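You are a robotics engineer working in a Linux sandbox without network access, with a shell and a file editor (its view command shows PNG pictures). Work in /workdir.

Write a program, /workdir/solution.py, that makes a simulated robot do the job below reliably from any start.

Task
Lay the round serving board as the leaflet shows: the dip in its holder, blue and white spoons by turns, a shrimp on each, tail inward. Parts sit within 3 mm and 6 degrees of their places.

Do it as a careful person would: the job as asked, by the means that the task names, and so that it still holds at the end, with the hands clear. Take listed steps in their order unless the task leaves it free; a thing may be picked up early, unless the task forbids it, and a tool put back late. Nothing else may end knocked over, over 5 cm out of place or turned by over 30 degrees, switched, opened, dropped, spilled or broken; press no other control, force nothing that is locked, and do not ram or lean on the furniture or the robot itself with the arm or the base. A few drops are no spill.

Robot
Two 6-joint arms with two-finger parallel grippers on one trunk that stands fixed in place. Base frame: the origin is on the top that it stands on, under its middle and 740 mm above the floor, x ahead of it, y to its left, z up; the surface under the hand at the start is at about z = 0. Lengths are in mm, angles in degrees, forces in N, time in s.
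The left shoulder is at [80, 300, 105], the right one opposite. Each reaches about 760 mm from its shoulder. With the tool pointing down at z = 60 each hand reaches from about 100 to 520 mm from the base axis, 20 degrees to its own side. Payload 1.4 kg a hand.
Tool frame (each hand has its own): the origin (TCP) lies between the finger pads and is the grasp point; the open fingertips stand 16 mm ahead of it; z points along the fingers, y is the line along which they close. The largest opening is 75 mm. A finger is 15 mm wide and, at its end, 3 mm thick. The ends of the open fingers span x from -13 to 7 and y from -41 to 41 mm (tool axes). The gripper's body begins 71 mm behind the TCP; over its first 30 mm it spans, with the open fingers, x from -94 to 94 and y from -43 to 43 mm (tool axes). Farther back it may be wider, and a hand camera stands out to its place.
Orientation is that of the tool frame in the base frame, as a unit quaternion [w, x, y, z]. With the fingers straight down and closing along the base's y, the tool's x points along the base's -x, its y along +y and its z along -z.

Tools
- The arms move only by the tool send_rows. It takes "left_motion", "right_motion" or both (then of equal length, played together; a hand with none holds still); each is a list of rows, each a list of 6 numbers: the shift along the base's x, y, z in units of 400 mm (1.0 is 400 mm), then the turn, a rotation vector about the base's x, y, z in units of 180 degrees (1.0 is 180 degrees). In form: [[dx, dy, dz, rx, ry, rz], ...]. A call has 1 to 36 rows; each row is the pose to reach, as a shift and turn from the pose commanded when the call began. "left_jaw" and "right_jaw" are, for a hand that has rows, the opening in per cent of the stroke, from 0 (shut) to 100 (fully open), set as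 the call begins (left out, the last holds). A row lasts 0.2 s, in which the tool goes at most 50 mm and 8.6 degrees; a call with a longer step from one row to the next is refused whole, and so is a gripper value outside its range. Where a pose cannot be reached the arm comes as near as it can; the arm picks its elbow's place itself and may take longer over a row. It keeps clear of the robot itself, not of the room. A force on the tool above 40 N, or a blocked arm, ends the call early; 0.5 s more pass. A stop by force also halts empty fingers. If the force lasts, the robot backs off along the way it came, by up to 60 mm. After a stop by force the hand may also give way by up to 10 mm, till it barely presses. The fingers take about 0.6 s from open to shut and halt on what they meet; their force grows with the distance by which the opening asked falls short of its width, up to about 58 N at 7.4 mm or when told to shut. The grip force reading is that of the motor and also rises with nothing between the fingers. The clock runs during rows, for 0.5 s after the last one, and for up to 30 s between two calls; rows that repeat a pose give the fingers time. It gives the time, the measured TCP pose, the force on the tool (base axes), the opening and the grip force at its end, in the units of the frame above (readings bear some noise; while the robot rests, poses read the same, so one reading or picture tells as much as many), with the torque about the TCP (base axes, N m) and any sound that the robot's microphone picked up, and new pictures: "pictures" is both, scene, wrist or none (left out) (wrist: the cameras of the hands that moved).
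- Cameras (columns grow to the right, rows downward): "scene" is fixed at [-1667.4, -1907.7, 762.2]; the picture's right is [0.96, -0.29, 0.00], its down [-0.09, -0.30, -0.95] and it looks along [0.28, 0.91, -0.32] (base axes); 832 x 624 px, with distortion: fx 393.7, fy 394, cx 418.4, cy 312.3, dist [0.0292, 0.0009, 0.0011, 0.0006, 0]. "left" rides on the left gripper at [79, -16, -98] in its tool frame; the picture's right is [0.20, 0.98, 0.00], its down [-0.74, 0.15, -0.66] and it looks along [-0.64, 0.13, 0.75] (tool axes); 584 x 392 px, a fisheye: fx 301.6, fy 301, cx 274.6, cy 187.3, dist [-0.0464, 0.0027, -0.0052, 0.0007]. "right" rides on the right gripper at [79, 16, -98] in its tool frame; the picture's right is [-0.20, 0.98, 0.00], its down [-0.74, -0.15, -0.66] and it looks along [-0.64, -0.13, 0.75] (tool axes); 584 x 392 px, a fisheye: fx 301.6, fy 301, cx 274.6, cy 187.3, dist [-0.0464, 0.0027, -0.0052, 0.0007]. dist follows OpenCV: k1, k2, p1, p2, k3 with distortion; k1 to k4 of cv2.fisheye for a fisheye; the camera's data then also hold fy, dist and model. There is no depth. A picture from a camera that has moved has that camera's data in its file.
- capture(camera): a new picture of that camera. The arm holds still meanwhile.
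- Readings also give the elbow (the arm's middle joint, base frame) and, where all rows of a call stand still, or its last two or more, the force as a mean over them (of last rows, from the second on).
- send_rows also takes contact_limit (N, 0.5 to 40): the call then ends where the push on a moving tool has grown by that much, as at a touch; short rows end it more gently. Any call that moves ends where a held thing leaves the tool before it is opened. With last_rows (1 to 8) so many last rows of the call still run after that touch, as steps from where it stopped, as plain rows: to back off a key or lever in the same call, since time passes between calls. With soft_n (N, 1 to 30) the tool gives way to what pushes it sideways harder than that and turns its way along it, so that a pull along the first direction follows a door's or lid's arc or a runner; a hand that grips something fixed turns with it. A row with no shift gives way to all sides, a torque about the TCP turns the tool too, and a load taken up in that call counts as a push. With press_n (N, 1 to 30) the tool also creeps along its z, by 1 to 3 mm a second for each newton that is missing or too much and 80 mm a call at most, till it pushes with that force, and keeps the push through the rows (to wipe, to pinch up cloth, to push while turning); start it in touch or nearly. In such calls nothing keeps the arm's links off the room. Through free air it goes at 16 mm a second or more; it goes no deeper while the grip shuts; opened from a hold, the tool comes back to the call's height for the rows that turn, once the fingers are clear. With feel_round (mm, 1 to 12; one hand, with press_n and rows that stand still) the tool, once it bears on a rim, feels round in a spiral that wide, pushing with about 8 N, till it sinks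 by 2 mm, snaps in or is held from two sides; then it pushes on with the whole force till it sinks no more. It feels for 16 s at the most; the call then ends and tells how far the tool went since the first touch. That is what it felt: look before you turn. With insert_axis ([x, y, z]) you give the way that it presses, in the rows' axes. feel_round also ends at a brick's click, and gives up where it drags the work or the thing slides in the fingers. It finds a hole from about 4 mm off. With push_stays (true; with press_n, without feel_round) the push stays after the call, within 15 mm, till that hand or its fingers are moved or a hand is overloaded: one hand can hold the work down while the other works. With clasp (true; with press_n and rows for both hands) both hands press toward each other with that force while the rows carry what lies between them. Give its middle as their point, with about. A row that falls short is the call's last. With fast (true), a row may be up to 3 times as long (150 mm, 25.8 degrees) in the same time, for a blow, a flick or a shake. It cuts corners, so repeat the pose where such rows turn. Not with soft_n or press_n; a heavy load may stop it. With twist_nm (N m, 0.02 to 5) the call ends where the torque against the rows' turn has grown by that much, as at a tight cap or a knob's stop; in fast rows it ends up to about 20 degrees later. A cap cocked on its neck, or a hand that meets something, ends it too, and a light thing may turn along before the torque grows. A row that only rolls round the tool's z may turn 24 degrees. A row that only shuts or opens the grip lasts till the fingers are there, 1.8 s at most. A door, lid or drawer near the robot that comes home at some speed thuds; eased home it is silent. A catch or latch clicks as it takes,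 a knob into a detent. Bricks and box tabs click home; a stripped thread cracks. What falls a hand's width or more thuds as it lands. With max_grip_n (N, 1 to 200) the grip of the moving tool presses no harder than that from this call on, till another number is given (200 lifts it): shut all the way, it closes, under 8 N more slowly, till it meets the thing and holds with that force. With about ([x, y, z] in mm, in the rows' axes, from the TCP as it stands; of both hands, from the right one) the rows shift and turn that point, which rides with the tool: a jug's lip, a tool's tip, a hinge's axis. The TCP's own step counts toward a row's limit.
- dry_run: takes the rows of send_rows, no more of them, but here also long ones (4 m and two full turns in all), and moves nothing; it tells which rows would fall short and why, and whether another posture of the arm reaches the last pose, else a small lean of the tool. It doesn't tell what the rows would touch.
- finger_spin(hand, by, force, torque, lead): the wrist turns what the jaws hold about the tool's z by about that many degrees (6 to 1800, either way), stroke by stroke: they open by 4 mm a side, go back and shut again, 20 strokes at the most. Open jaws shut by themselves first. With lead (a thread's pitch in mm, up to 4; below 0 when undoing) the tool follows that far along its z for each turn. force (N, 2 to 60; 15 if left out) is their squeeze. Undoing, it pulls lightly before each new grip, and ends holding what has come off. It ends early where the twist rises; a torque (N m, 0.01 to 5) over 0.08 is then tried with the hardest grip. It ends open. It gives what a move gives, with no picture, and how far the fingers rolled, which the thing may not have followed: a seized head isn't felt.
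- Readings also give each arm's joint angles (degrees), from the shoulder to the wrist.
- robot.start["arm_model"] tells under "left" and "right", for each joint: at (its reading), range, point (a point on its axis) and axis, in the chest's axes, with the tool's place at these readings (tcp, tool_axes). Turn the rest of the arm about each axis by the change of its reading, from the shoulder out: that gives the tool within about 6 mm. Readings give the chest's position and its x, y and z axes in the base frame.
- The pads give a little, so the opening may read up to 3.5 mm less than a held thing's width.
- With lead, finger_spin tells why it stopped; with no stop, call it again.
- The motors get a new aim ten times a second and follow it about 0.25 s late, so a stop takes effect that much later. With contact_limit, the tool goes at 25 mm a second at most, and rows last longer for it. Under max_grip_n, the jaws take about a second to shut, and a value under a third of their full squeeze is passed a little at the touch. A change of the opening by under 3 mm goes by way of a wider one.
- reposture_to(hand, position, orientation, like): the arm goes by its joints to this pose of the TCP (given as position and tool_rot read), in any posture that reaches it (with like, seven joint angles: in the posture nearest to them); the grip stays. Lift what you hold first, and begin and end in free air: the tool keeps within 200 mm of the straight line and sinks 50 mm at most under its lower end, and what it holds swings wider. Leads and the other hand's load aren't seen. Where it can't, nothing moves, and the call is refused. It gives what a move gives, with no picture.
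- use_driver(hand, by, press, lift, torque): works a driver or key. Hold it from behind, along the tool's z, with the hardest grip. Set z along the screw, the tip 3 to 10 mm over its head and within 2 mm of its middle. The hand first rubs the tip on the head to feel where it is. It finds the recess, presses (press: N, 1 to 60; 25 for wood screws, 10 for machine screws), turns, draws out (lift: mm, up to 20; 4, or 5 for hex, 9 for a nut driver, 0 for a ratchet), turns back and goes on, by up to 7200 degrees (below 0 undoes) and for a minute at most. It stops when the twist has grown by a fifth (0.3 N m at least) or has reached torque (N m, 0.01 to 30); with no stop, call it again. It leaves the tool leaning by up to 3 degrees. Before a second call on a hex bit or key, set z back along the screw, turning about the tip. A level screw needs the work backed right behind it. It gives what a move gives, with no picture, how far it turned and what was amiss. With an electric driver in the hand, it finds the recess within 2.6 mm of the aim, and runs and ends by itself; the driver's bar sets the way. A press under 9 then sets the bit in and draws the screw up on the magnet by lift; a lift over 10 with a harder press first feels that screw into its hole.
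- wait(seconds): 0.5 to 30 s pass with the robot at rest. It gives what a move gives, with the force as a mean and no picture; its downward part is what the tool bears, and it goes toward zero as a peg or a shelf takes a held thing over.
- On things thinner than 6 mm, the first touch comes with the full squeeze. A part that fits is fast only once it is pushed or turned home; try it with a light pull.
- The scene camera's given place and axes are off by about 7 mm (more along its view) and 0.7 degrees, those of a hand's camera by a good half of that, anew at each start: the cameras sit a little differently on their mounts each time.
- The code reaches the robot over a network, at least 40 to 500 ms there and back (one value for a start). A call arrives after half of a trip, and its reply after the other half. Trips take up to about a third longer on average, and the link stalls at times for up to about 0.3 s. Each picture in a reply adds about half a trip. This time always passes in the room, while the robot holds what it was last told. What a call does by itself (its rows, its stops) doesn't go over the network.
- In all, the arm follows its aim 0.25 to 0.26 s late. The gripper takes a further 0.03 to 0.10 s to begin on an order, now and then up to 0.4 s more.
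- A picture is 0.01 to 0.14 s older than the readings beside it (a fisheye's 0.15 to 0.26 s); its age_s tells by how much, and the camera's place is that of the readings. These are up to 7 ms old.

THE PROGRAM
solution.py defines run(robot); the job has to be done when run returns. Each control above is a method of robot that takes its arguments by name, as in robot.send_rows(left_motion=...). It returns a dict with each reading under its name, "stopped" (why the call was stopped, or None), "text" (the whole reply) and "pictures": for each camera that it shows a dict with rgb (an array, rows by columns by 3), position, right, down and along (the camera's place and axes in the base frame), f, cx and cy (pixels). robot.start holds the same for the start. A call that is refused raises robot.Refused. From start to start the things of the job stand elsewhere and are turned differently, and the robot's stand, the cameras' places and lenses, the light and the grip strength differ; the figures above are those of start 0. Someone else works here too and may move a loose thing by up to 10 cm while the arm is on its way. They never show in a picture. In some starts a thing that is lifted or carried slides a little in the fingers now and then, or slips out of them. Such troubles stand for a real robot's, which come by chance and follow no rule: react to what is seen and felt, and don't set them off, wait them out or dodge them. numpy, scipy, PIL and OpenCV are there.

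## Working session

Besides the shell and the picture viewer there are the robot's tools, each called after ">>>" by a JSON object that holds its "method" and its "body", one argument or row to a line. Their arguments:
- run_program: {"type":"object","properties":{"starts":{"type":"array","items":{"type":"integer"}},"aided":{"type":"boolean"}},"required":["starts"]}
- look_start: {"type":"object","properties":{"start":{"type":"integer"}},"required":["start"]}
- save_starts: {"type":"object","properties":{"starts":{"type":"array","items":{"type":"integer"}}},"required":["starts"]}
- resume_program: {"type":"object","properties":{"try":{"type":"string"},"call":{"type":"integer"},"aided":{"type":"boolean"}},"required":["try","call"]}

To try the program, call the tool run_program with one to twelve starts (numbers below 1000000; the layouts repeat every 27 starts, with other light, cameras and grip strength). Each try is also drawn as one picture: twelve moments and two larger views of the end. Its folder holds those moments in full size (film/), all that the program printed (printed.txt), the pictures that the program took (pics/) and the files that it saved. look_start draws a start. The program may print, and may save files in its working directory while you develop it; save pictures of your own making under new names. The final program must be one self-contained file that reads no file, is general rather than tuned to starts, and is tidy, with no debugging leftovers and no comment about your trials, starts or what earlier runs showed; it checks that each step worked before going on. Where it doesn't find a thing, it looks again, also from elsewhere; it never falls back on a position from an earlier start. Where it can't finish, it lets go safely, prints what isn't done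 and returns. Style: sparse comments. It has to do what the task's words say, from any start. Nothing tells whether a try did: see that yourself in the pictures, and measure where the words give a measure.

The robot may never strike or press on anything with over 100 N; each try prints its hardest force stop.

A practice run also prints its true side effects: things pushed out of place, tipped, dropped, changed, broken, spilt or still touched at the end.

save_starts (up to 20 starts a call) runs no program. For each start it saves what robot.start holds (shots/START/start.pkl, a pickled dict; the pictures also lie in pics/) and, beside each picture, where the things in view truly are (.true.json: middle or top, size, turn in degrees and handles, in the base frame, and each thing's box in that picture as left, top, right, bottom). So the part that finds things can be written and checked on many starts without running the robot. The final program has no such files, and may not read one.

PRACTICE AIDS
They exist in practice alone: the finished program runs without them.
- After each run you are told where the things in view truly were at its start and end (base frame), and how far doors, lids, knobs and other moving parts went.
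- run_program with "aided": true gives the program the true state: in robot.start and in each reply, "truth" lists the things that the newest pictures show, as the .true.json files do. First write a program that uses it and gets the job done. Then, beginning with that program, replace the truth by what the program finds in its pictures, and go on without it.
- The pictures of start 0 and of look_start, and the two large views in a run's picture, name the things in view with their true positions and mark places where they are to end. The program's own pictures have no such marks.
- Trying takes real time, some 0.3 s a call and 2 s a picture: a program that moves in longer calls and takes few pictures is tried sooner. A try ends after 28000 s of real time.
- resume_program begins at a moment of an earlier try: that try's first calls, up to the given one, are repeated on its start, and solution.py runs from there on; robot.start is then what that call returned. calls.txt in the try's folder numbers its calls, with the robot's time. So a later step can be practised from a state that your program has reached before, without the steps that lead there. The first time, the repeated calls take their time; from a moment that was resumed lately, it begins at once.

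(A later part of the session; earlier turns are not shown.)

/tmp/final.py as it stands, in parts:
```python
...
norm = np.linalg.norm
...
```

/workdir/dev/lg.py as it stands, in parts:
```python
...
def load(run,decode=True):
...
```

>>> {"method": "run_program", "body": {
  "starts": [1007,1010,1011,1015,1017,1018,1021,1022,1024,1025]
}}

```text
start 1007: the program ran to its end; ended at 1018 s after 493 calls; force stops 0; side effects: none; picture: runs/034_start1007/film.png
truly, at the start (base frame, mm): round serving board middle [335.0, -357.0, 12.0], turned 87.0 degrees; baked kataifi shrimp middle [10.0, -501.0, 14.0], turned 62.0 degrees; white tasting spoon middle [123.0, 86.0, 17.0], turned 64.0 degrees; baked kataifi shrimp middle [58.0, -725.0, 14.0], turned 81.0 degrees; blue tasting spoon middle [297.0, -100.0, 17.0], turned 85.0 degrees; baked kataifi shrimp middle [256.0, -644.0, 18.0], turned 69.0 degrees; white tasting spoon middle [301.0, 62.0, 17.0], turned 83.0 degrees; baked kataifi shrimp middle [284.0, -742.0, 18.0], turned -87.0 degrees; blue tasting spoon middle [368.0, -112.0, 17.0], turned 90.0 degrees; baked kataifi shrimp middle [343.0, -646.0, 18.0], turned -88.0 degrees; white tasting spoon middle [489.0, 50.0, 17.0], turned -164.0 degrees; baked kataifi shrimp middle [344.0, -742.0, 18.0], turned -93.0 degrees; copper dip holder middle [448.0, -156.0, 14.0], turned 105.0 degrees; pepper dip cup middle [479.0, -658.0, 21.0], turned 123.0 degrees; brass crank middle [367.0, 338.0, 17.0], turned -78.0 degrees; domed brass lid middle [240.0, 350.0, 12.0], turned -90.0 degrees
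truly, at the end (base frame, mm): round serving board middle [335.0, -357.0, 12.0], turned 87.0 degrees; blue tasting spoon middle [225.0, -414.0, 34.0], turned -152.0 degrees; baked kataifi shrimp middle [264.0, -311.0, 41.0], turned 147.0 degrees; white tasting spoon middle [328.0, -480.0, 34.0], turned -94.0 degrees; baked kataifi shrimp middle [339.0, -273.0, 41.0], turned 87.0 degrees; blue tasting spoon middle [342.0, -234.0, 34.0], turned 87.0 degrees; baked kataifi shrimp middle [258.0, -395.0, 41.0], turned -152.0 degrees; white tasting spoon middle [445.0, -302.0, 34.0], turned 27.0 degrees; baked kataifi shrimp middle [409.0, -320.0, 41.0], turned 27.0 degrees; blue tasting spoon middle [438.0, -425.0, 34.0], turned -33.0 degrees; baked kataifi shrimp middle [330.0, -441.0, 41.0], turned -94.0 degrees; white tasting spoon middle [231.0, -289.0, 34.0], turned 147.0 degrees; baked kataifi shrimp middle [406.0, -403.0, 41.0], turned -33.0 degrees; copper dip holder middle [335.0, -357.0, 31.0], turned 57.0 degrees; pepper dip cup middle [335.0, -357.0, 49.0], turned 148.0 degrees; flanged mill foot middle [290.0, 610.0, 26.0], turned -90.0 degrees

start 1010: the program ran to its end; ended at 2241 s after 695 calls; force stops 0; side effects: pm leaflet was pushed out of place; picture: runs/034_start1010/film.png
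truly, at the start (base frame, mm): round serving board middle [264.0, -362.0, 12.0], turned -86.0 degrees; blue tasting spoon middle [96.0, -136.0, 17.0], turned 56.0 degrees; baked kataifi shrimp middle [102.0, -602.0, 18.0], turned -14.0 degrees; white tasting spoon middle [152.0, 33.0, 17.0], turned 14.0 degrees; baked kataifi shrimp middle [133.0, -756.0, 18.0], turned -23.0 degrees; blue tasting spoon middle [260.0, -125.0, 17.0], turned -113.0 degrees; baked kataifi shrimp middle [222.0, -618.0, 18.0], turned 32.0 degrees; white tasting spoon middle [261.0, 56.0, 17.0], turned 92.0 degrees; baked kataifi shrimp middle [202.0, -715.0, 18.0], turned -79.0 degrees; blue tasting spoon middle [391.0, -122.0, 17.0], turned 96.0 degrees; baked kataifi shrimp middle [419.0, -702.0, 14.0], turned 83.0 degrees; white tasting spoon middle [374.0, 89.0, 17.0], turned -10.0 degrees; baked kataifi shrimp middle [321.0, -753.0, 14.0], turned 23.0 degrees; copper dip holder middle [474.0, -77.0, 14.0], turned 32.0 degrees; pepper dip cup middle [404.0, -571.0, 21.0], turned 28.0 degrees; brass crank middle [367.0, 338.0, 17.0], turned -78.0 degrees
truly, at the end (base frame, mm): round serving board middle [281.0, -361.0, 12.0], turned -86.0 degrees; blue tasting spoon middle [383.0, -291.0, 34.0], turned 35.0 degrees; baked kataifi shrimp middle [102.0, -602.0, 18.0], turned -14.0 degrees; white tasting spoon middle [152.0, 33.0, 17.0], turned 14.0 degrees; baked kataifi shrimp middle [133.0, -756.0, 18.0], turned -23.0 degrees; baked kataifi shrimp middle [222.0, -618.0, 18.0], turned 32.0 degrees; white tasting spoon middle [261.0, 56.0, 17.0], turned 92.0 degrees; baked kataifi shrimp middle [202.0, -715.0, 18.0], turned -79.0 degrees; blue tasting spoon middle [456.0,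 -136.0, 11.0], turned 86.0 degrees; baked kataifi shrimp middle [419.0, -702.0, 14.0], turned 83.0 degrees; baked kataifi shrimp middle [321.0, -753.0, 14.0], turned 23.0 degrees; copper dip holder middle [280.0, -361.0, 31.0], turned 7.0 degrees; pepper dip cup middle [281.0, -361.0, 49.0], turned -73.0 degrees; aluminium oven tray middle [196.0, -668.0, 6.0], turned -82.0 degrees; flanged mill foot middle [290.0, 610.0, 26.0], turned -90.0 degrees; brass barrel middle [300.0, 460.0, 50.0], turned -90.0 degrees
Not done: 1 x blue spoon not in place.
Not done: 3 x white spoon not in place.
Not done: 6 x shrimp not in place.

start 1011: the program ran to its end; ended at 1037 s after 433 calls; force stops 0; side effects: none; picture: runs/034_start1011/film.png
truly, at the start (base frame, mm): round serving board middle [260.0, 34.0, 12.0], turned 20.0 degrees; blue tasting spoon middle [210.0, 286.0, 17.0], turned 93.0 degrees; white tasting spoon middle [190.0, 479.0, 17.0], turned -2.0 degrees; baked kataifi shrimp middle [228.0, -342.0, 18.0], turned -94.0 degrees; blue tasting spoon middle [300.0, 295.0, 17.0], turned 76.0 degrees; baked kataifi shrimp middle [247.0, -223.0, 18.0], turned -2.0 degrees; white tasting spoon middle [309.0, 485.0, 17.0], turned 93.0 degrees; baked kataifi shrimp middle [292.0, -338.0, 18.0], turned 50.0 degrees; blue tasting spoon middle [377.0, 335.0, 17.0], turned 90.0 degrees; baked kataifi shrimp middle [343.0, -246.0, 18.0], turned -88.0 degrees; white tasting spoon middle [450.0, 486.0, 17.0], turned -2.0 degrees; baked kataifi shrimp middle [418.0, -193.0, 14.0], turned -102.0 degrees; copper dip holder middle [489.0, 340.0, 14.0], turned -83.0 degrees; pepper dip cup middle [554.0, -282.0, 21.0], turned 56.0 degrees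; aluminium oven tray middle [285.0, -295.0, 6.0], turned -90.0 degrees; leaflet middle [602.0, -6.0, 133.0], turned -89.0 degrees
truly, at the end (base frame, mm): round serving board middle [260.0, 34.0, 12.0], turned 20.0 degrees; blue tasting spoon middle [166.0, 114.0, 34.0], turned 139.0 degrees; baked kataifi shrimp middle [275.0, 117.0, 41.0], turned 79.0 degrees; white tasting spoon middle [143.0, -8.0, 34.0], turned -160.0 degrees; baked kataifi shrimp middle [180.0, 5.0, 41.0], turned -161.0 degrees; blue tasting spoon middle [238.0, -87.0, 34.0], turned -100.0 degrees; baked kataifi shrimp middle [340.0, 61.0, 41.0], turned 19.0 degrees; white tasting spoon middle [282.0, 156.0, 34.0], turned 82.0 degrees; baked kataifi shrimp middle [195.0, 89.0, 41.0], turned 139.0 degrees; blue tasting spoon middle [377.0, 75.0, 34.0], turned 19.0 degrees; baked kataifi shrimp middle [245.0, -49.0, 41.0], turned -101.0 degrees; white tasting spoon middle [353.0, -46.0, 34.0], turned -40.0 degrees; baked kataifi shrimp middle [324.0, -21.0, 41.0], turned -41.0 degrees; copper dip holder middle [260.0, 34.0, 31.0], turned -138.0 degrees; pepper dip cup middle [260.0, 35.0, 49.0], turned 109.0 degrees; spacer sleeve middle [125.0, -730.0, 31.0], turned -90.0 degrees

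start 1015: the program ran to its end; ended at 1183 s after 476 calls; force stops 0; side effects: none; picture: runs/034_start1015/film.png
truly, at the start (base frame, mm): round serving board middle [313.0, 189.0, 12.0], turned -96.0 degrees; blue tasting spoon middle [127.0, 452.0, 17.0], turned -90.0 degrees; baked kataifi shrimp middle [230.0, -74.0, 18.0], turned -92.0 degrees; white tasting spoon middle [105.0, 667.0, 17.0], turned -179.0 degrees; baked kataifi shrimp middle [214.0, -165.0, 18.0], turned 58.0 degrees; blue tasting spoon middle [220.0, 441.0, 17.0], turned 81.0 degrees; baked kataifi shrimp middle [322.0, -103.0, 18.0], turned -15.0 degrees; white tasting spoon middle [262.0, 655.0, 17.0], turned 62.0 degrees; baked kataifi shrimp middle [276.0, -176.0, 18.0], turned -94.0 degrees; blue tasting spoon middle [414.0, 525.0, 17.0], turned 82.0 degrees; baked kataifi shrimp middle [412.0, -30.0, 14.0], turned -43.0 degrees; white tasting spoon middle [419.0, 724.0, 17.0], turned 130.0 degrees; baked kataifi shrimp middle [486.0, -178.0, 14.0], turned -126.0 degrees; copper dip holder middle [546.0, 549.0, 14.0], turned 46.0 degrees; pepper dip cup middle [101.0, -41.0, 21.0], turned -93.0 degrees; aluminium oven tray middle [283.0, -129.0, 6.0], turned -97.0 degrees
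truly, at the end (base frame, mm): round serving board middle [313.0, 189.0, 12.0], turned -96.0 degrees; blue tasting spoon middle [199.0, 138.0, 34.0], turned -156.0 degrees; baked kataifi shrimp middle [321.0, 274.0, 41.0], turned 83.0 degrees; white tasting spoon middle [213.0, 261.0, 34.0], turned 144.0 degrees; baked kataifi shrimp middle [242.0, 238.0, 41.0], turned 143.0 degrees; blue tasting spoon middle [326.0, 312.0, 34.0], turned 84.0 degrees; baked kataifi shrimp middle [390.0, 223.0, 41.0], turned 23.0 degrees; white tasting spoon middle [298.0, 65.0, 34.0], turned -97.0 degrees; baked kataifi shrimp middle [235.0, 154.0, 41.0], turned -156.0 degrees; blue tasting spoon middle [413.0, 116.0, 34.0], turned -36.0 degrees; baked kataifi shrimp middle [382.0, 139.0, 41.0], turned -37.0 degrees; white tasting spoon middle [425.0, 239.0, 34.0], turned 24.0 degrees; baked kataifi shrimp middle [304.0, 105.0, 41.0], turned -96.0 degrees; copper dip holder middle [313.0, 188.0, 31.0], turned -20.0 degrees; pepper dip cup middle [314.0, 189.0, 49.0], turned -40.0 degrees; spacer sleeve middle [85.0, -585.0, 31.0], turned -90.0 degrees

start 1017: the program ran to its end; ended at 1280 s after 617 calls; force stops 0; side effects: none; picture: runs/034_start1017/film.png
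truly, at the start (base frame, mm): round serving board middle [266.0, 271.0, 12.0], turned -178.0 degrees; blue tasting spoon middle [166.0, 543.0, 17.0], turned 91.0 degrees; baked kataifi shrimp middle [282.0, -116.0, 18.0], turned 46.0 degrees; white tasting spoon middle [49.0, 654.0, 17.0], turned -1.0 degrees; baked kataifi shrimp middle [92.0, -104.0, 14.0], turned 90.0 degrees; blue tasting spoon middle [275.0, 498.0, 17.0], turned 68.0 degrees; baked kataifi shrimp middle [287.0, 95.0, 14.0], turned -5.0 degrees; white tasting spoon middle [250.0, 647.0, 17.0], turned 76.0 degrees; baked kataifi shrimp middle [384.0, -181.0, 18.0], turned -72.0 degrees; blue tasting spoon middle [366.0, 485.0, 17.0], turned 93.0 degrees; baked kataifi shrimp middle [422.0, -103.0, 18.0], turned -169.0 degrees; white tasting spoon middle [403.0, 660.0, 17.0], turned -104.0 degrees; baked kataifi shrimp middle [441.0, -165.0, 18.0], turned -78.0 degrees; copper dip holder middle [528.0, 553.0, 14.0], turned -149.0 degrees; pepper dip cup middle [434.0, 79.0, 21.0], turned 173.0 degrees; aluminium oven tray middle [372.0, -136.0, 6.0], turned -75.0 degrees
truly, at the end (base frame, mm): round serving board middle [304.0, 268.0, 12.0], turned -177.0 degrees; blue tasting spoon middle [361.0, 377.0, 34.0], turned 63.0 degrees; baked kataifi shrimp middle [344.0, 342.0, 41.0], turned 62.0 degrees; white tasting spoon middle [237.0, 372.0, 34.0], turned 122.0 degrees; baked kataifi shrimp middle [219.0, 263.0, 41.0], turned -177.0 degrees; blue tasting spoon middle [372.0, 164.0, 34.0], turned -57.0 degrees; baked kataifi shrimp middle [388.0, 272.0, 41.0], turned 2.0 degrees; white tasting spoon middle [426.0, 274.0, 34.0], turned 3.0 degrees; baked kataifi shrimp middle [266.0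, 192.0, 41.0], turned -117.0 degrees; blue tasting spoon middle [180.0, 261.0, 34.0], turned -177.0 degrees; baked kataifi shrimp middle [259.0, 339.0, 41.0], turned 123.0 degrees; white tasting spoon middle [247.0, 157.0, 34.0], turned -118.0 degrees; baked kataifi shrimp middle [350.0, 196.0, 41.0], turned -56.0 degrees; copper dip holder middle [305.0, 268.0, 31.0], turned -55.0 degrees; pepper dip cup middle [305.0, 268.0, 49.0], turned -155.0 degrees; spacer sleeve middle [85.0, -585.0, 31.0], turned -90.0 degrees

start 1018: the program ran to its end; ended at 1316 s after 632 calls; force stops 0; side effects: none; picture: runs/034_start1018/film.png
truly, at the start (base frame, mm): round serving board middle [278.0, -343.0, 12.0], turned 10.0 degrees; baked kataifi shrimp middle [56.0, -521.0, 14.0], turned 94.0 degrees; baked kataifi shrimp middle [33.0, -757.0, 14.0], turned -144.0 degrees; blue tasting spoon middle [291.0, -108.0, 17.0], turned 81.0 degrees; baked kataifi shrimp middle [247.0, -574.0, 18.0], turned 99.0 degrees; white tasting spoon middle [292.0, 41.0, 17.0], turned 92.0 degrees; baked kataifi shrimp middle [244.0, -661.0, 18.0], turned -48.0 degrees; blue tasting spoon middle [372.0, -90.0, 17.0], turned 82.0 degrees; baked kataifi shrimp middle [352.0, -585.0, 18.0], turned -89.0 degrees; white tasting spoon middle [425.0, 71.0, 17.0], turned 143.0 degrees; baked kataifi shrimp middle [351.0, -681.0, 18.0], turned -94.0 degrees; copper dip holder middle [511.0, -50.0, 14.0], turned -6.0 degrees; pepper dip cup middle [488.0, -688.0, 21.0], turned 71.0 degrees; brass crank middle [367.0, 338.0, 17.0], turned -78.0 degrees; domed brass lid middle [240.0, 350.0, 12.0], turned -90.0 degrees; brass barrel middle [300.0, 460.0, 50.0], turned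 -90.0 degrees
truly, at the end (base frame, mm): round serving board middle [292.0, -343.0, 12.0], turned 11.0 degrees; blue tasting spoon middle [170.0, -366.0, 34.0], turned -169.0 degrees; baked kataifi shrimp middle [208.0, -358.0, 41.0], turned -169.0 degrees; white tasting spoon middle [251.0, -460.0, 34.0], turned -109.0 degrees; baked kataifi shrimp middle [319.0, -263.0, 41.0], turned 70.0 degrees; blue tasting spoon middle [373.0, -437.0, 34.0], turned -50.0 degrees; baked kataifi shrimp middle [236.0, -278.0, 41.0], turned 131.0 degrees; white tasting spoon middle [414.0, -320.0, 34.0], turned 11.0 degrees; baked kataifi shrimp middle [265.0, -422.0, 41.0], turned -110.0 degrees; blue tasting spoon middle [332.0, -227.0, 34.0], turned 71.0 degrees; baked kataifi shrimp middle [347.0, -407.0, 41.0], turned -49.0 degrees; white tasting spoon middle [211.0, -249.0, 34.0], turned 132.0 degrees; baked kataifi shrimp middle [375.0, -327.0, 41.0], turned 11.0 degrees; copper dip holder middle [293.0, -342.0, 31.0], turned -23.0 degrees; pepper dip cup middle [294.0, -342.0, 49.0], turned 36.0 degrees; aluminium oven tray middle [293.0, -632.0, 6.0], turned -91.0 degrees

start 1021: the program ran to its end; ended at 1154 s after 594 calls; force stops 0; side effects: none; picture: runs/034_start1021/film.png
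truly, at the start (base frame, mm): round serving board middle [315.0, -410.0, 12.0], turned -88.0 degrees; baked kataifi shrimp middle [226.0, -646.0, 18.0], turned -85.0 degrees; white tasting spoon middle [168.0, 114.0, 17.0], turned 62.0 degrees; baked kataifi shrimp middle [70.0, -655.0, 14.0], turned -92.0 degrees; blue tasting spoon middle [283.0, -167.0, 17.0], turned 93.0 degrees; baked kataifi shrimp middle [286.0, -646.0, 18.0], turned -96.0 degrees; white tasting spoon middle [183.0, -49.0, 17.0], turned 57.0 degrees; baked kataifi shrimp middle [230.0, -876.0, 14.0], turned 22.0 degrees; blue tasting spoon middle [365.0, -187.0, 17.0], turned 88.0 degrees; baked kataifi shrimp middle [343.0, -646.0, 18.0], turned -88.0 degrees; white tasting spoon middle [287.0, 81.0, 17.0], turned 102.0 degrees; baked kataifi shrimp middle [355.0, -816.0, 15.0], turned -37.0 degrees; copper dip holder middle [453.0, -98.0, 14.0], turned -125.0 degrees; pepper dip cup middle [487.0, -722.0, 21.0], turned -113.0 degrees; brass crank middle [367.0, 338.0, 17.0], turned -78.0 degrees; domed brass lid middle [240.0, 350.0, 12.0], turned -90.0 degrees
truly, at the end (base frame, mm): round serving board middle [315.0, -410.0, 12.0], turned -88.0 degrees; blue tasting spoon middle [206.0, -353.0, 34.0], turned 153.0 degrees; baked kataifi shrimp middle [244.0, -455.0, 41.0], turned -148.0 degrees; white tasting spoon middle [210.0, -476.0, 34.0], turned -148.0 degrees; baked kataifi shrimp middle [312.0, -326.0, 41.0], turned 92.0 degrees; blue tasting spoon middle [319.0, -535.0, 34.0], turned -87.0 degrees; baked kataifi shrimp middle [386.0, -365.0, 41.0], turned 32.0 degrees; white tasting spoon middle [310.0, -287.0, 34.0], turned 93.0 degrees; baked kataifi shrimp middle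 [240.0, -372.0, 41.0], turned 152.0 degrees; blue tasting spoon middle [419.0, -344.0, 34.0], turned 32.0 degrees; baked kataifi shrimp middle [389.0, -450.0, 41.0], turned -28.0 degrees; white tasting spoon middle [426.0, -468.0, 34.0], turned -27.0 degrees; baked kataifi shrimp middle [318.0, -496.0, 41.0], turned -88.0 degrees; copper dip holder middle [314.0, -411.0, 31.0], turned 178.0 degrees; pepper dip cup middle [314.0, -411.0, 49.0], turned -56.0 degrees; flanged mill foot middle [290.0, 610.0, 26.0], turned -90.0 degrees

start 1022: the program ran to its end; ended at 1095 s after 452 calls; force stops 0; side effects: none; picture: runs/034_start1022/film.png
truly, at the start (base frame, mm): round serving board middle [318.0, 210.0, 12.0], turned -78.0 degrees; blue tasting spoon middle [109.0, 465.0, 17.0], turned -38.0 degrees; baked kataifi shrimp middle [206.0, -57.0, 18.0], turned 69.0 degrees; white tasting spoon middle [95.0, 682.0, 17.0], turned -76.0 degrees; baked kataifi shrimp middle [263.0, -278.0, 14.0], turned 84.0 degrees; blue tasting spoon middle [278.0, 503.0, 17.0], turned 62.0 degrees; baked kataifi shrimp middle [286.0, -46.0, 18.0], turned -96.0 degrees; white tasting spoon middle [233.0, 658.0, 17.0], turned 114.0 degrees; baked kataifi shrimp middle [281.0, -157.0, 18.0], turned -90.0 degrees; blue tasting spoon middle [387.0, 522.0, 17.0], turned 84.0 degrees; baked kataifi shrimp middle [343.0, -46.0, 18.0], turned -88.0 degrees; white tasting spoon middle [370.0, 658.0, 17.0], turned -10.0 degrees; baked kataifi shrimp middle [492.0, -198.0, 14.0], turned -90.0 degrees; copper dip holder middle [482.0, 558.0, 14.0], turned 120.0 degrees; pepper dip cup middle [515.0, -54.0, 21.0], turned -100.0 degrees; leaflet middle [600.0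, 271.0, 133.0], turned -90.0 degrees
truly, at the end (base frame, mm): round serving board middle [318.0, 210.0, 12.0], turned -78.0 degrees; blue tasting spoon middle [199.0, 249.0, 34.0], turned 162.0 degrees; baked kataifi shrimp middle [236.0, 237.0, 41.0], turned 162.0 degrees; white tasting spoon middle [225.0, 128.0, 34.0], turned -138.0 degrees; baked kataifi shrimp middle [255.0, 152.0, 41.0], turned -139.0 degrees; blue tasting spoon middle [343.0, 88.0, 34.0], turned -78.0 degrees; baked kataifi shrimp middle [300.0, 293.0, 41.0], turned 101.0 degrees; white tasting spoon middle [434.0, 172.0, 34.0], turned -18.0 degrees; baked kataifi shrimp middle [380.0, 267.0, 41.0], turned 41.0 degrees; blue tasting spoon middle [410.0, 292.0, 34.0], turned 42.0 degrees; baked kataifi shrimp middle [397.0, 185.0, 41.0], turned -19.0 degrees; white tasting spoon middle [292.0, 331.0, 34.0], turned 102.0 degrees; baked kataifi shrimp middle [335.0, 126.0, 41.0], turned -78.0 degrees; copper dip holder middle [317.0, 210.0, 31.0], turned 57.0 degrees; pepper dip cup middle [318.0, 210.0, 49.0], turned -59.0 degrees; spacer sleeve middle [85.0, -585.0, 31.0], turned -90.0 degrees

start 1024: the program ran to its end; ended at 1200 s after 593 calls; force stops 0; side effects: none; picture: runs/034_start1024/film.png
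truly, at the start (base frame, mm): round serving board middle [275.0, 249.0, 12.0], turned 178.0 degrees; blue tasting spoon middle [103.0, 480.0, 17.0], turned 109.0 degrees; white tasting spoon middle [112.0, 624.0, 17.0], turned 35.0 degrees; blue tasting spoon middle [219.0, 493.0, 17.0], turned -126.0 degrees; baked kataifi shrimp middle [243.0, -66.0, 18.0], turned -94.0 degrees; white tasting spoon middle [284.0, 675.0, 17.0], turned 101.0 degrees; baked kataifi shrimp middle [244.0, -162.0, 18.0], turned -85.0 degrees; blue tasting spoon middle [329.0, 501.0, 17.0], turned 82.0 degrees; baked kataifi shrimp middle [442.0, 29.0, 14.0], turned -25.0 degrees; white tasting spoon middle [495.0, 650.0, 17.0], turned 115.0 degrees; baked kataifi shrimp middle [303.0, -160.0, 18.0], turned -91.0 degrees; copper dip holder middle [448.0, 501.0, 14.0], turned -164.0 degrees; pepper dip cup middle [409.0, -86.0, 21.0], turned -23.0 degrees; leaflet middle [607.0, 196.0, 133.0], turned -90.0 degrees; aluminium oven tray middle [243.0, -115.0, 6.0], turned -88.0 degrees; spacer sleeve middle [125.0, -530.0, 31.0], turned -90.0 degrees
truly, at the end (base frame, mm): round serving board middle [310.0, 244.0, 12.0], turned 179.0 degrees; blue tasting spoon middle [369.0, 136.0, 34.0], turned -61.0 degrees; baked kataifi shrimp middle [270.0, 319.0, 41.0], turned 119.0 degrees; white tasting spoon middle [246.0, 140.0, 34.0], turned -123.0 degrees; baked kataifi shrimp middle [353.0, 317.0, 41.0], turned 58.0 degrees; blue tasting spoon middle [186.0, 247.0, 34.0], turned 178.0 degrees; baked kataifi shrimp middle [267.0, 173.0, 41.0], turned -121.0 degrees; white tasting spoon middle [249.0, 352.0, 34.0], turned 119.0 degrees; baked kataifi shrimp middle [350.0, 171.0,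 41.0], turned -61.0 degrees; blue tasting spoon middle [374.0, 351.0, 34.0], turned 61.0 degrees; baked kataifi shrimp middle [395.0, 242.0, 41.0], turned -2.0 degrees; white tasting spoon middle [433.0, 243.0, 34.0], turned -1.0 degrees; baked kataifi shrimp middle [225.0, 245.0, 41.0], turned 179.0 degrees; copper dip holder middle [310.0, 245.0, 31.0], turned -45.0 degrees; pepper dip cup middle [311.0, 245.0, 49.0], turned -116.0 degrees; spacer sleeve middle [85.0, -585.0, 31.0], turned -90.0 degrees

start 1025: the program ran to its end; ended at 936 s after 496 calls; force stops 0; side effects: none; picture: runs/034_start1025/film.png
truly, at the start (base frame, mm): round serving board middle [327.0, 239.0, 12.0], turned -98.0 degrees; blue tasting spoon middle [107.0, 481.0, 17.0], turned 84.0 degrees; baked kataifi shrimp middle [160.0, -1.0, 18.0], turned -89.0 degrees; white tasting spoon middle [103.0, 632.0, 17.0], turned 5.0 degrees; baked kataifi shrimp middle [136.0, -107.0, 18.0], turned -62.0 degrees; blue tasting spoon middle [282.0, 486.0, 17.0], turned 67.0 degrees; baked kataifi shrimp middle [221.0, -6.0, 18.0], turned -100.0 degrees; white tasting spoon middle [248.0, 649.0, 17.0], turned 91.0 degrees; baked kataifi shrimp middle [323.0, -274.0, 14.0], turned 20.0 degrees; blue tasting spoon middle [471.0, 530.0, 17.0], turned 63.0 degrees; baked kataifi shrimp middle [277.0, -10.0, 18.0], turned -92.0 degrees; white tasting spoon middle [499.0, 682.0, 17.0], turned -40.0 degrees; baked kataifi shrimp middle [471.0, -194.0, 14.0], turned 138.0 degrees; copper dip holder middle [582.0, 508.0, 14.0], turned 107.0 degrees; pepper dip cup middle [375.0, -36.0, 21.0], turned -151.0 degrees; aluminium oven tray middle [216.0, -54.0, 6.0], turned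 -94.0 degrees
truly, at the end (base frame, mm): round serving board middle [327.0, 239.0, 12.0], turned -98.0 degrees; blue tasting spoon middle [212.0, 193.0, 34.0], turned -157.0 degrees; baked kataifi shrimp middle [249.0, 207.0, 41.0], turned -158.0 degrees; white tasting spoon middle [228.0, 316.0, 34.0], turned 142.0 degrees; baked kataifi shrimp middle [404.0, 272.0, 41.0], turned 22.0 degrees; blue tasting spoon middle [344.0, 362.0, 34.0], turned 81.0 degrees; baked kataifi shrimp middle [338.0, 324.0, 41.0], turned 81.0 degrees; white tasting spoon middle [310.0, 115.0, 34.0], turned -98.0 degrees; baked kataifi shrimp middle [258.0, 292.0, 41.0], turned 142.0 degrees; blue tasting spoon middle [424.0, 164.0, 34.0], turned -37.0 degrees; baked kataifi shrimp middle [394.0, 187.0, 41.0], turned -38.0 degrees; white tasting spoon middle [440.0, 286.0, 34.0], turned 22.0 degrees; baked kataifi shrimp middle [316.0, 156.0, 41.0], turned -98.0 degrees; copper dip holder middle [327.0, 240.0, 31.0], turned 129.0 degrees; pepper dip cup middle [327.0, 239.0, 49.0], turned 21.0 degrees; spacer sleeve middle [85.0, -585.0, 31.0], turned -90.0 degrees
```

View /workdir/runs/034_start1010/film.png

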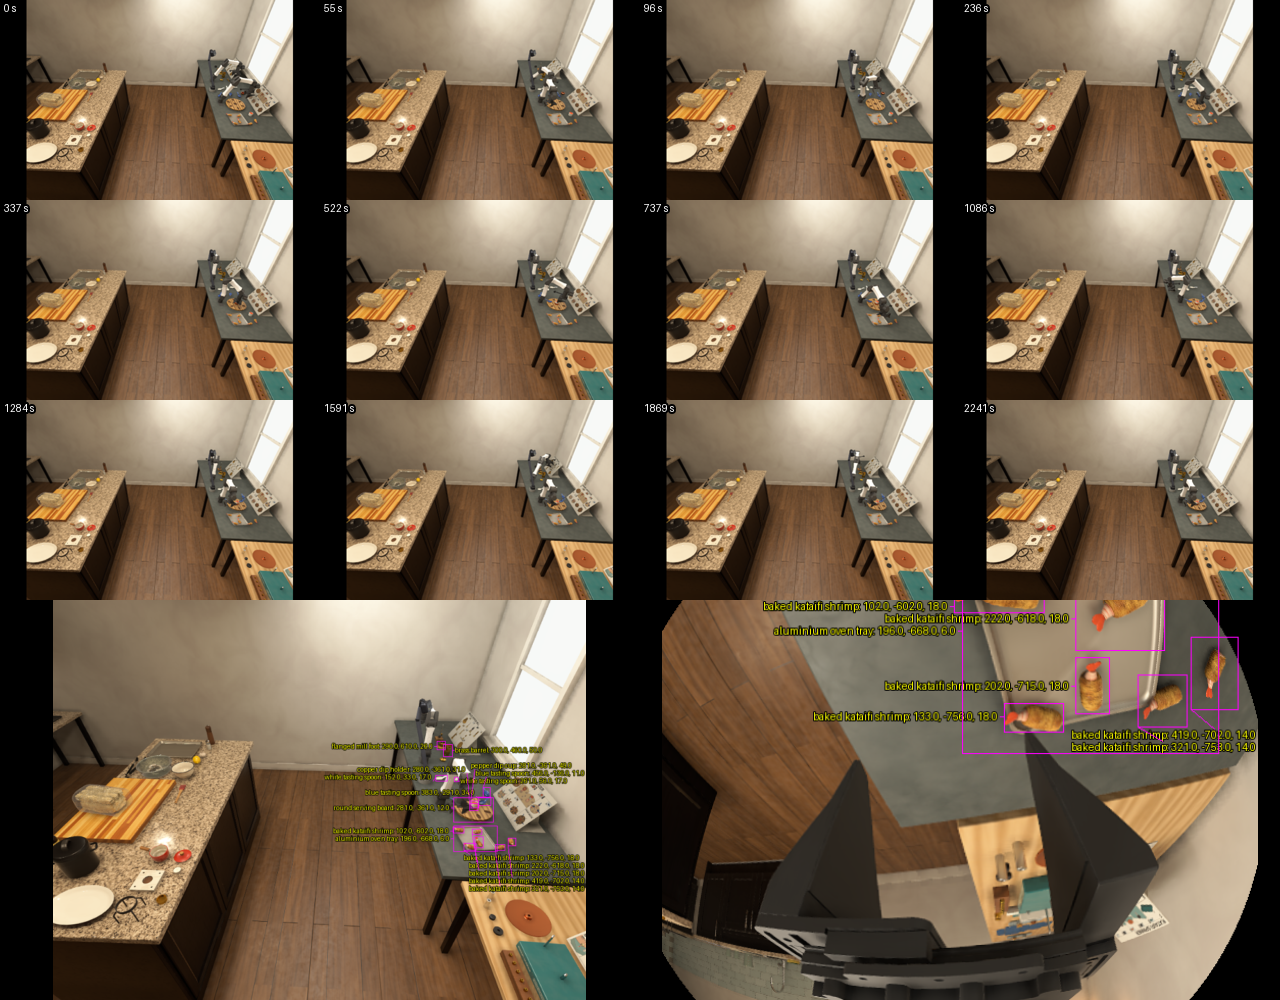

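```bash
cd /workdir/runs/034_start1010 && head -3 calls.txt | cut -c1-200; grep -v "send_rows" calls.txt | cut -c1-120 | head -20; grep -i "stop" calls.txt | cut -c1-200 | head; ls pics | wc -l; ls pics | tail -3
```

```text
1 2.4 s send_rows
2 5.1 s send_rows
3 7.2 s send_rows
219 509.1 s reposture_to
616
753_left.png
755_left.json
755_left.png
```

```bash
cd /workdir/runs/034_start1010 && cat > /workdir/dev/near.py <<'E'
"""crops of the pictures that show a place best: near.py RUN x y first last"""
import json,glob,sys,cv2,numpy as np
run=sys.argv[1];P=np.array([float(sys.argv[2]),float(sys.argv[3]),12]);a,b=map(int,sys.argv[4:6]);C=[]
for f in glob.glob(f'/workdir/runs/{run}/pics/*t.json'):
    n=int(f.split('/')[-1].split('_')[0]);d=json.load(open(f))
    if not a<=n<=b: continue
    v=np.array([d[k] for k in('right','down','along')])@(P-d['position']);t=np.arctan2(np.hypot(*v[:2]),v[2]);px=v[:2]/np.hypot(*v[:2])*t*d['f']+(d['cx'],d['cy'])
    if 80<px[0]<480 and 50<px[1]<200: C.append((np.linalg.norm(v),n,f,px))
C=sorted(C)[:6];print([(round(c[0]),c[1]) for c in C])
im=[cv2.warpAffine(cv2.imread(f[:-4]+'png'),np.array([[1.6,0,160-1.6*p[0]],[0,1.6,120-1.6*p[1]]]),(320,240),flags=2) for _,n,f,p in C]
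cv2.imwrite('/workdir/view/m.png',np.vstack([np.hstack(im[:3]),np.hstack(im[3:])]))
E
python3 /workdir/dev/near.py 034_start1010 456 -136 225 800 || cat pics/753_left.json; sed -n 205,222p calls.txt | tr '\n' ';'
```

```text
[(122, 399), (146, 397), (179, 246), (180, 395), (204, 402), (209, 518)]
205 485.0 s send_rows;206 487.4 s send_rows;207 488.1 s send_rows;208 494.2 s send_rows;209 494.9 s send_rows;210 496.8 s send_rows;211 497.6 s send_rows;212 499.3 s send_rows;213 500.1 s send_rows;214 501.4 s send_rows;215 502.2 s send_rows;216 504.7 s send_rows;217 505.5 s send_rows;218 508.3 s send_rows;219 509.1 s reposture_to;220 511.5 s send_rows;221 514.5 s send_rows;222 515.2 s send_rows;
```

View /workdir/view/m.png

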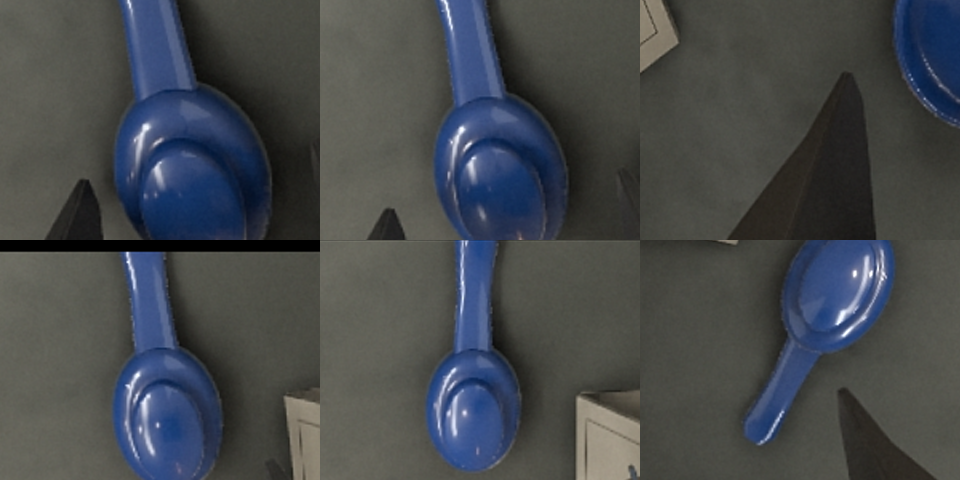

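```bash
cd /workdir; cmp solution.py old/final_034.py && echo same; wc -l solution.py src/*; cat runs/034_start1010/printed.txt | head -30
```

```text
same
  1947 solution.py
   105 src/10_geometry.py
    88 src/20_kinematics.py
   160 src/30_arm.py
   106 src/40_shapes.py
   452 src/50_vision.py
   208 src/60_plan.py
   222 src/70_scene.py
   628 src/80_job.py
  3916 total
Not done: 1 x blue spoon not in place.
Not done: 3 x white spoon not in place.
Not done: 6 x shrimp not in place.
```

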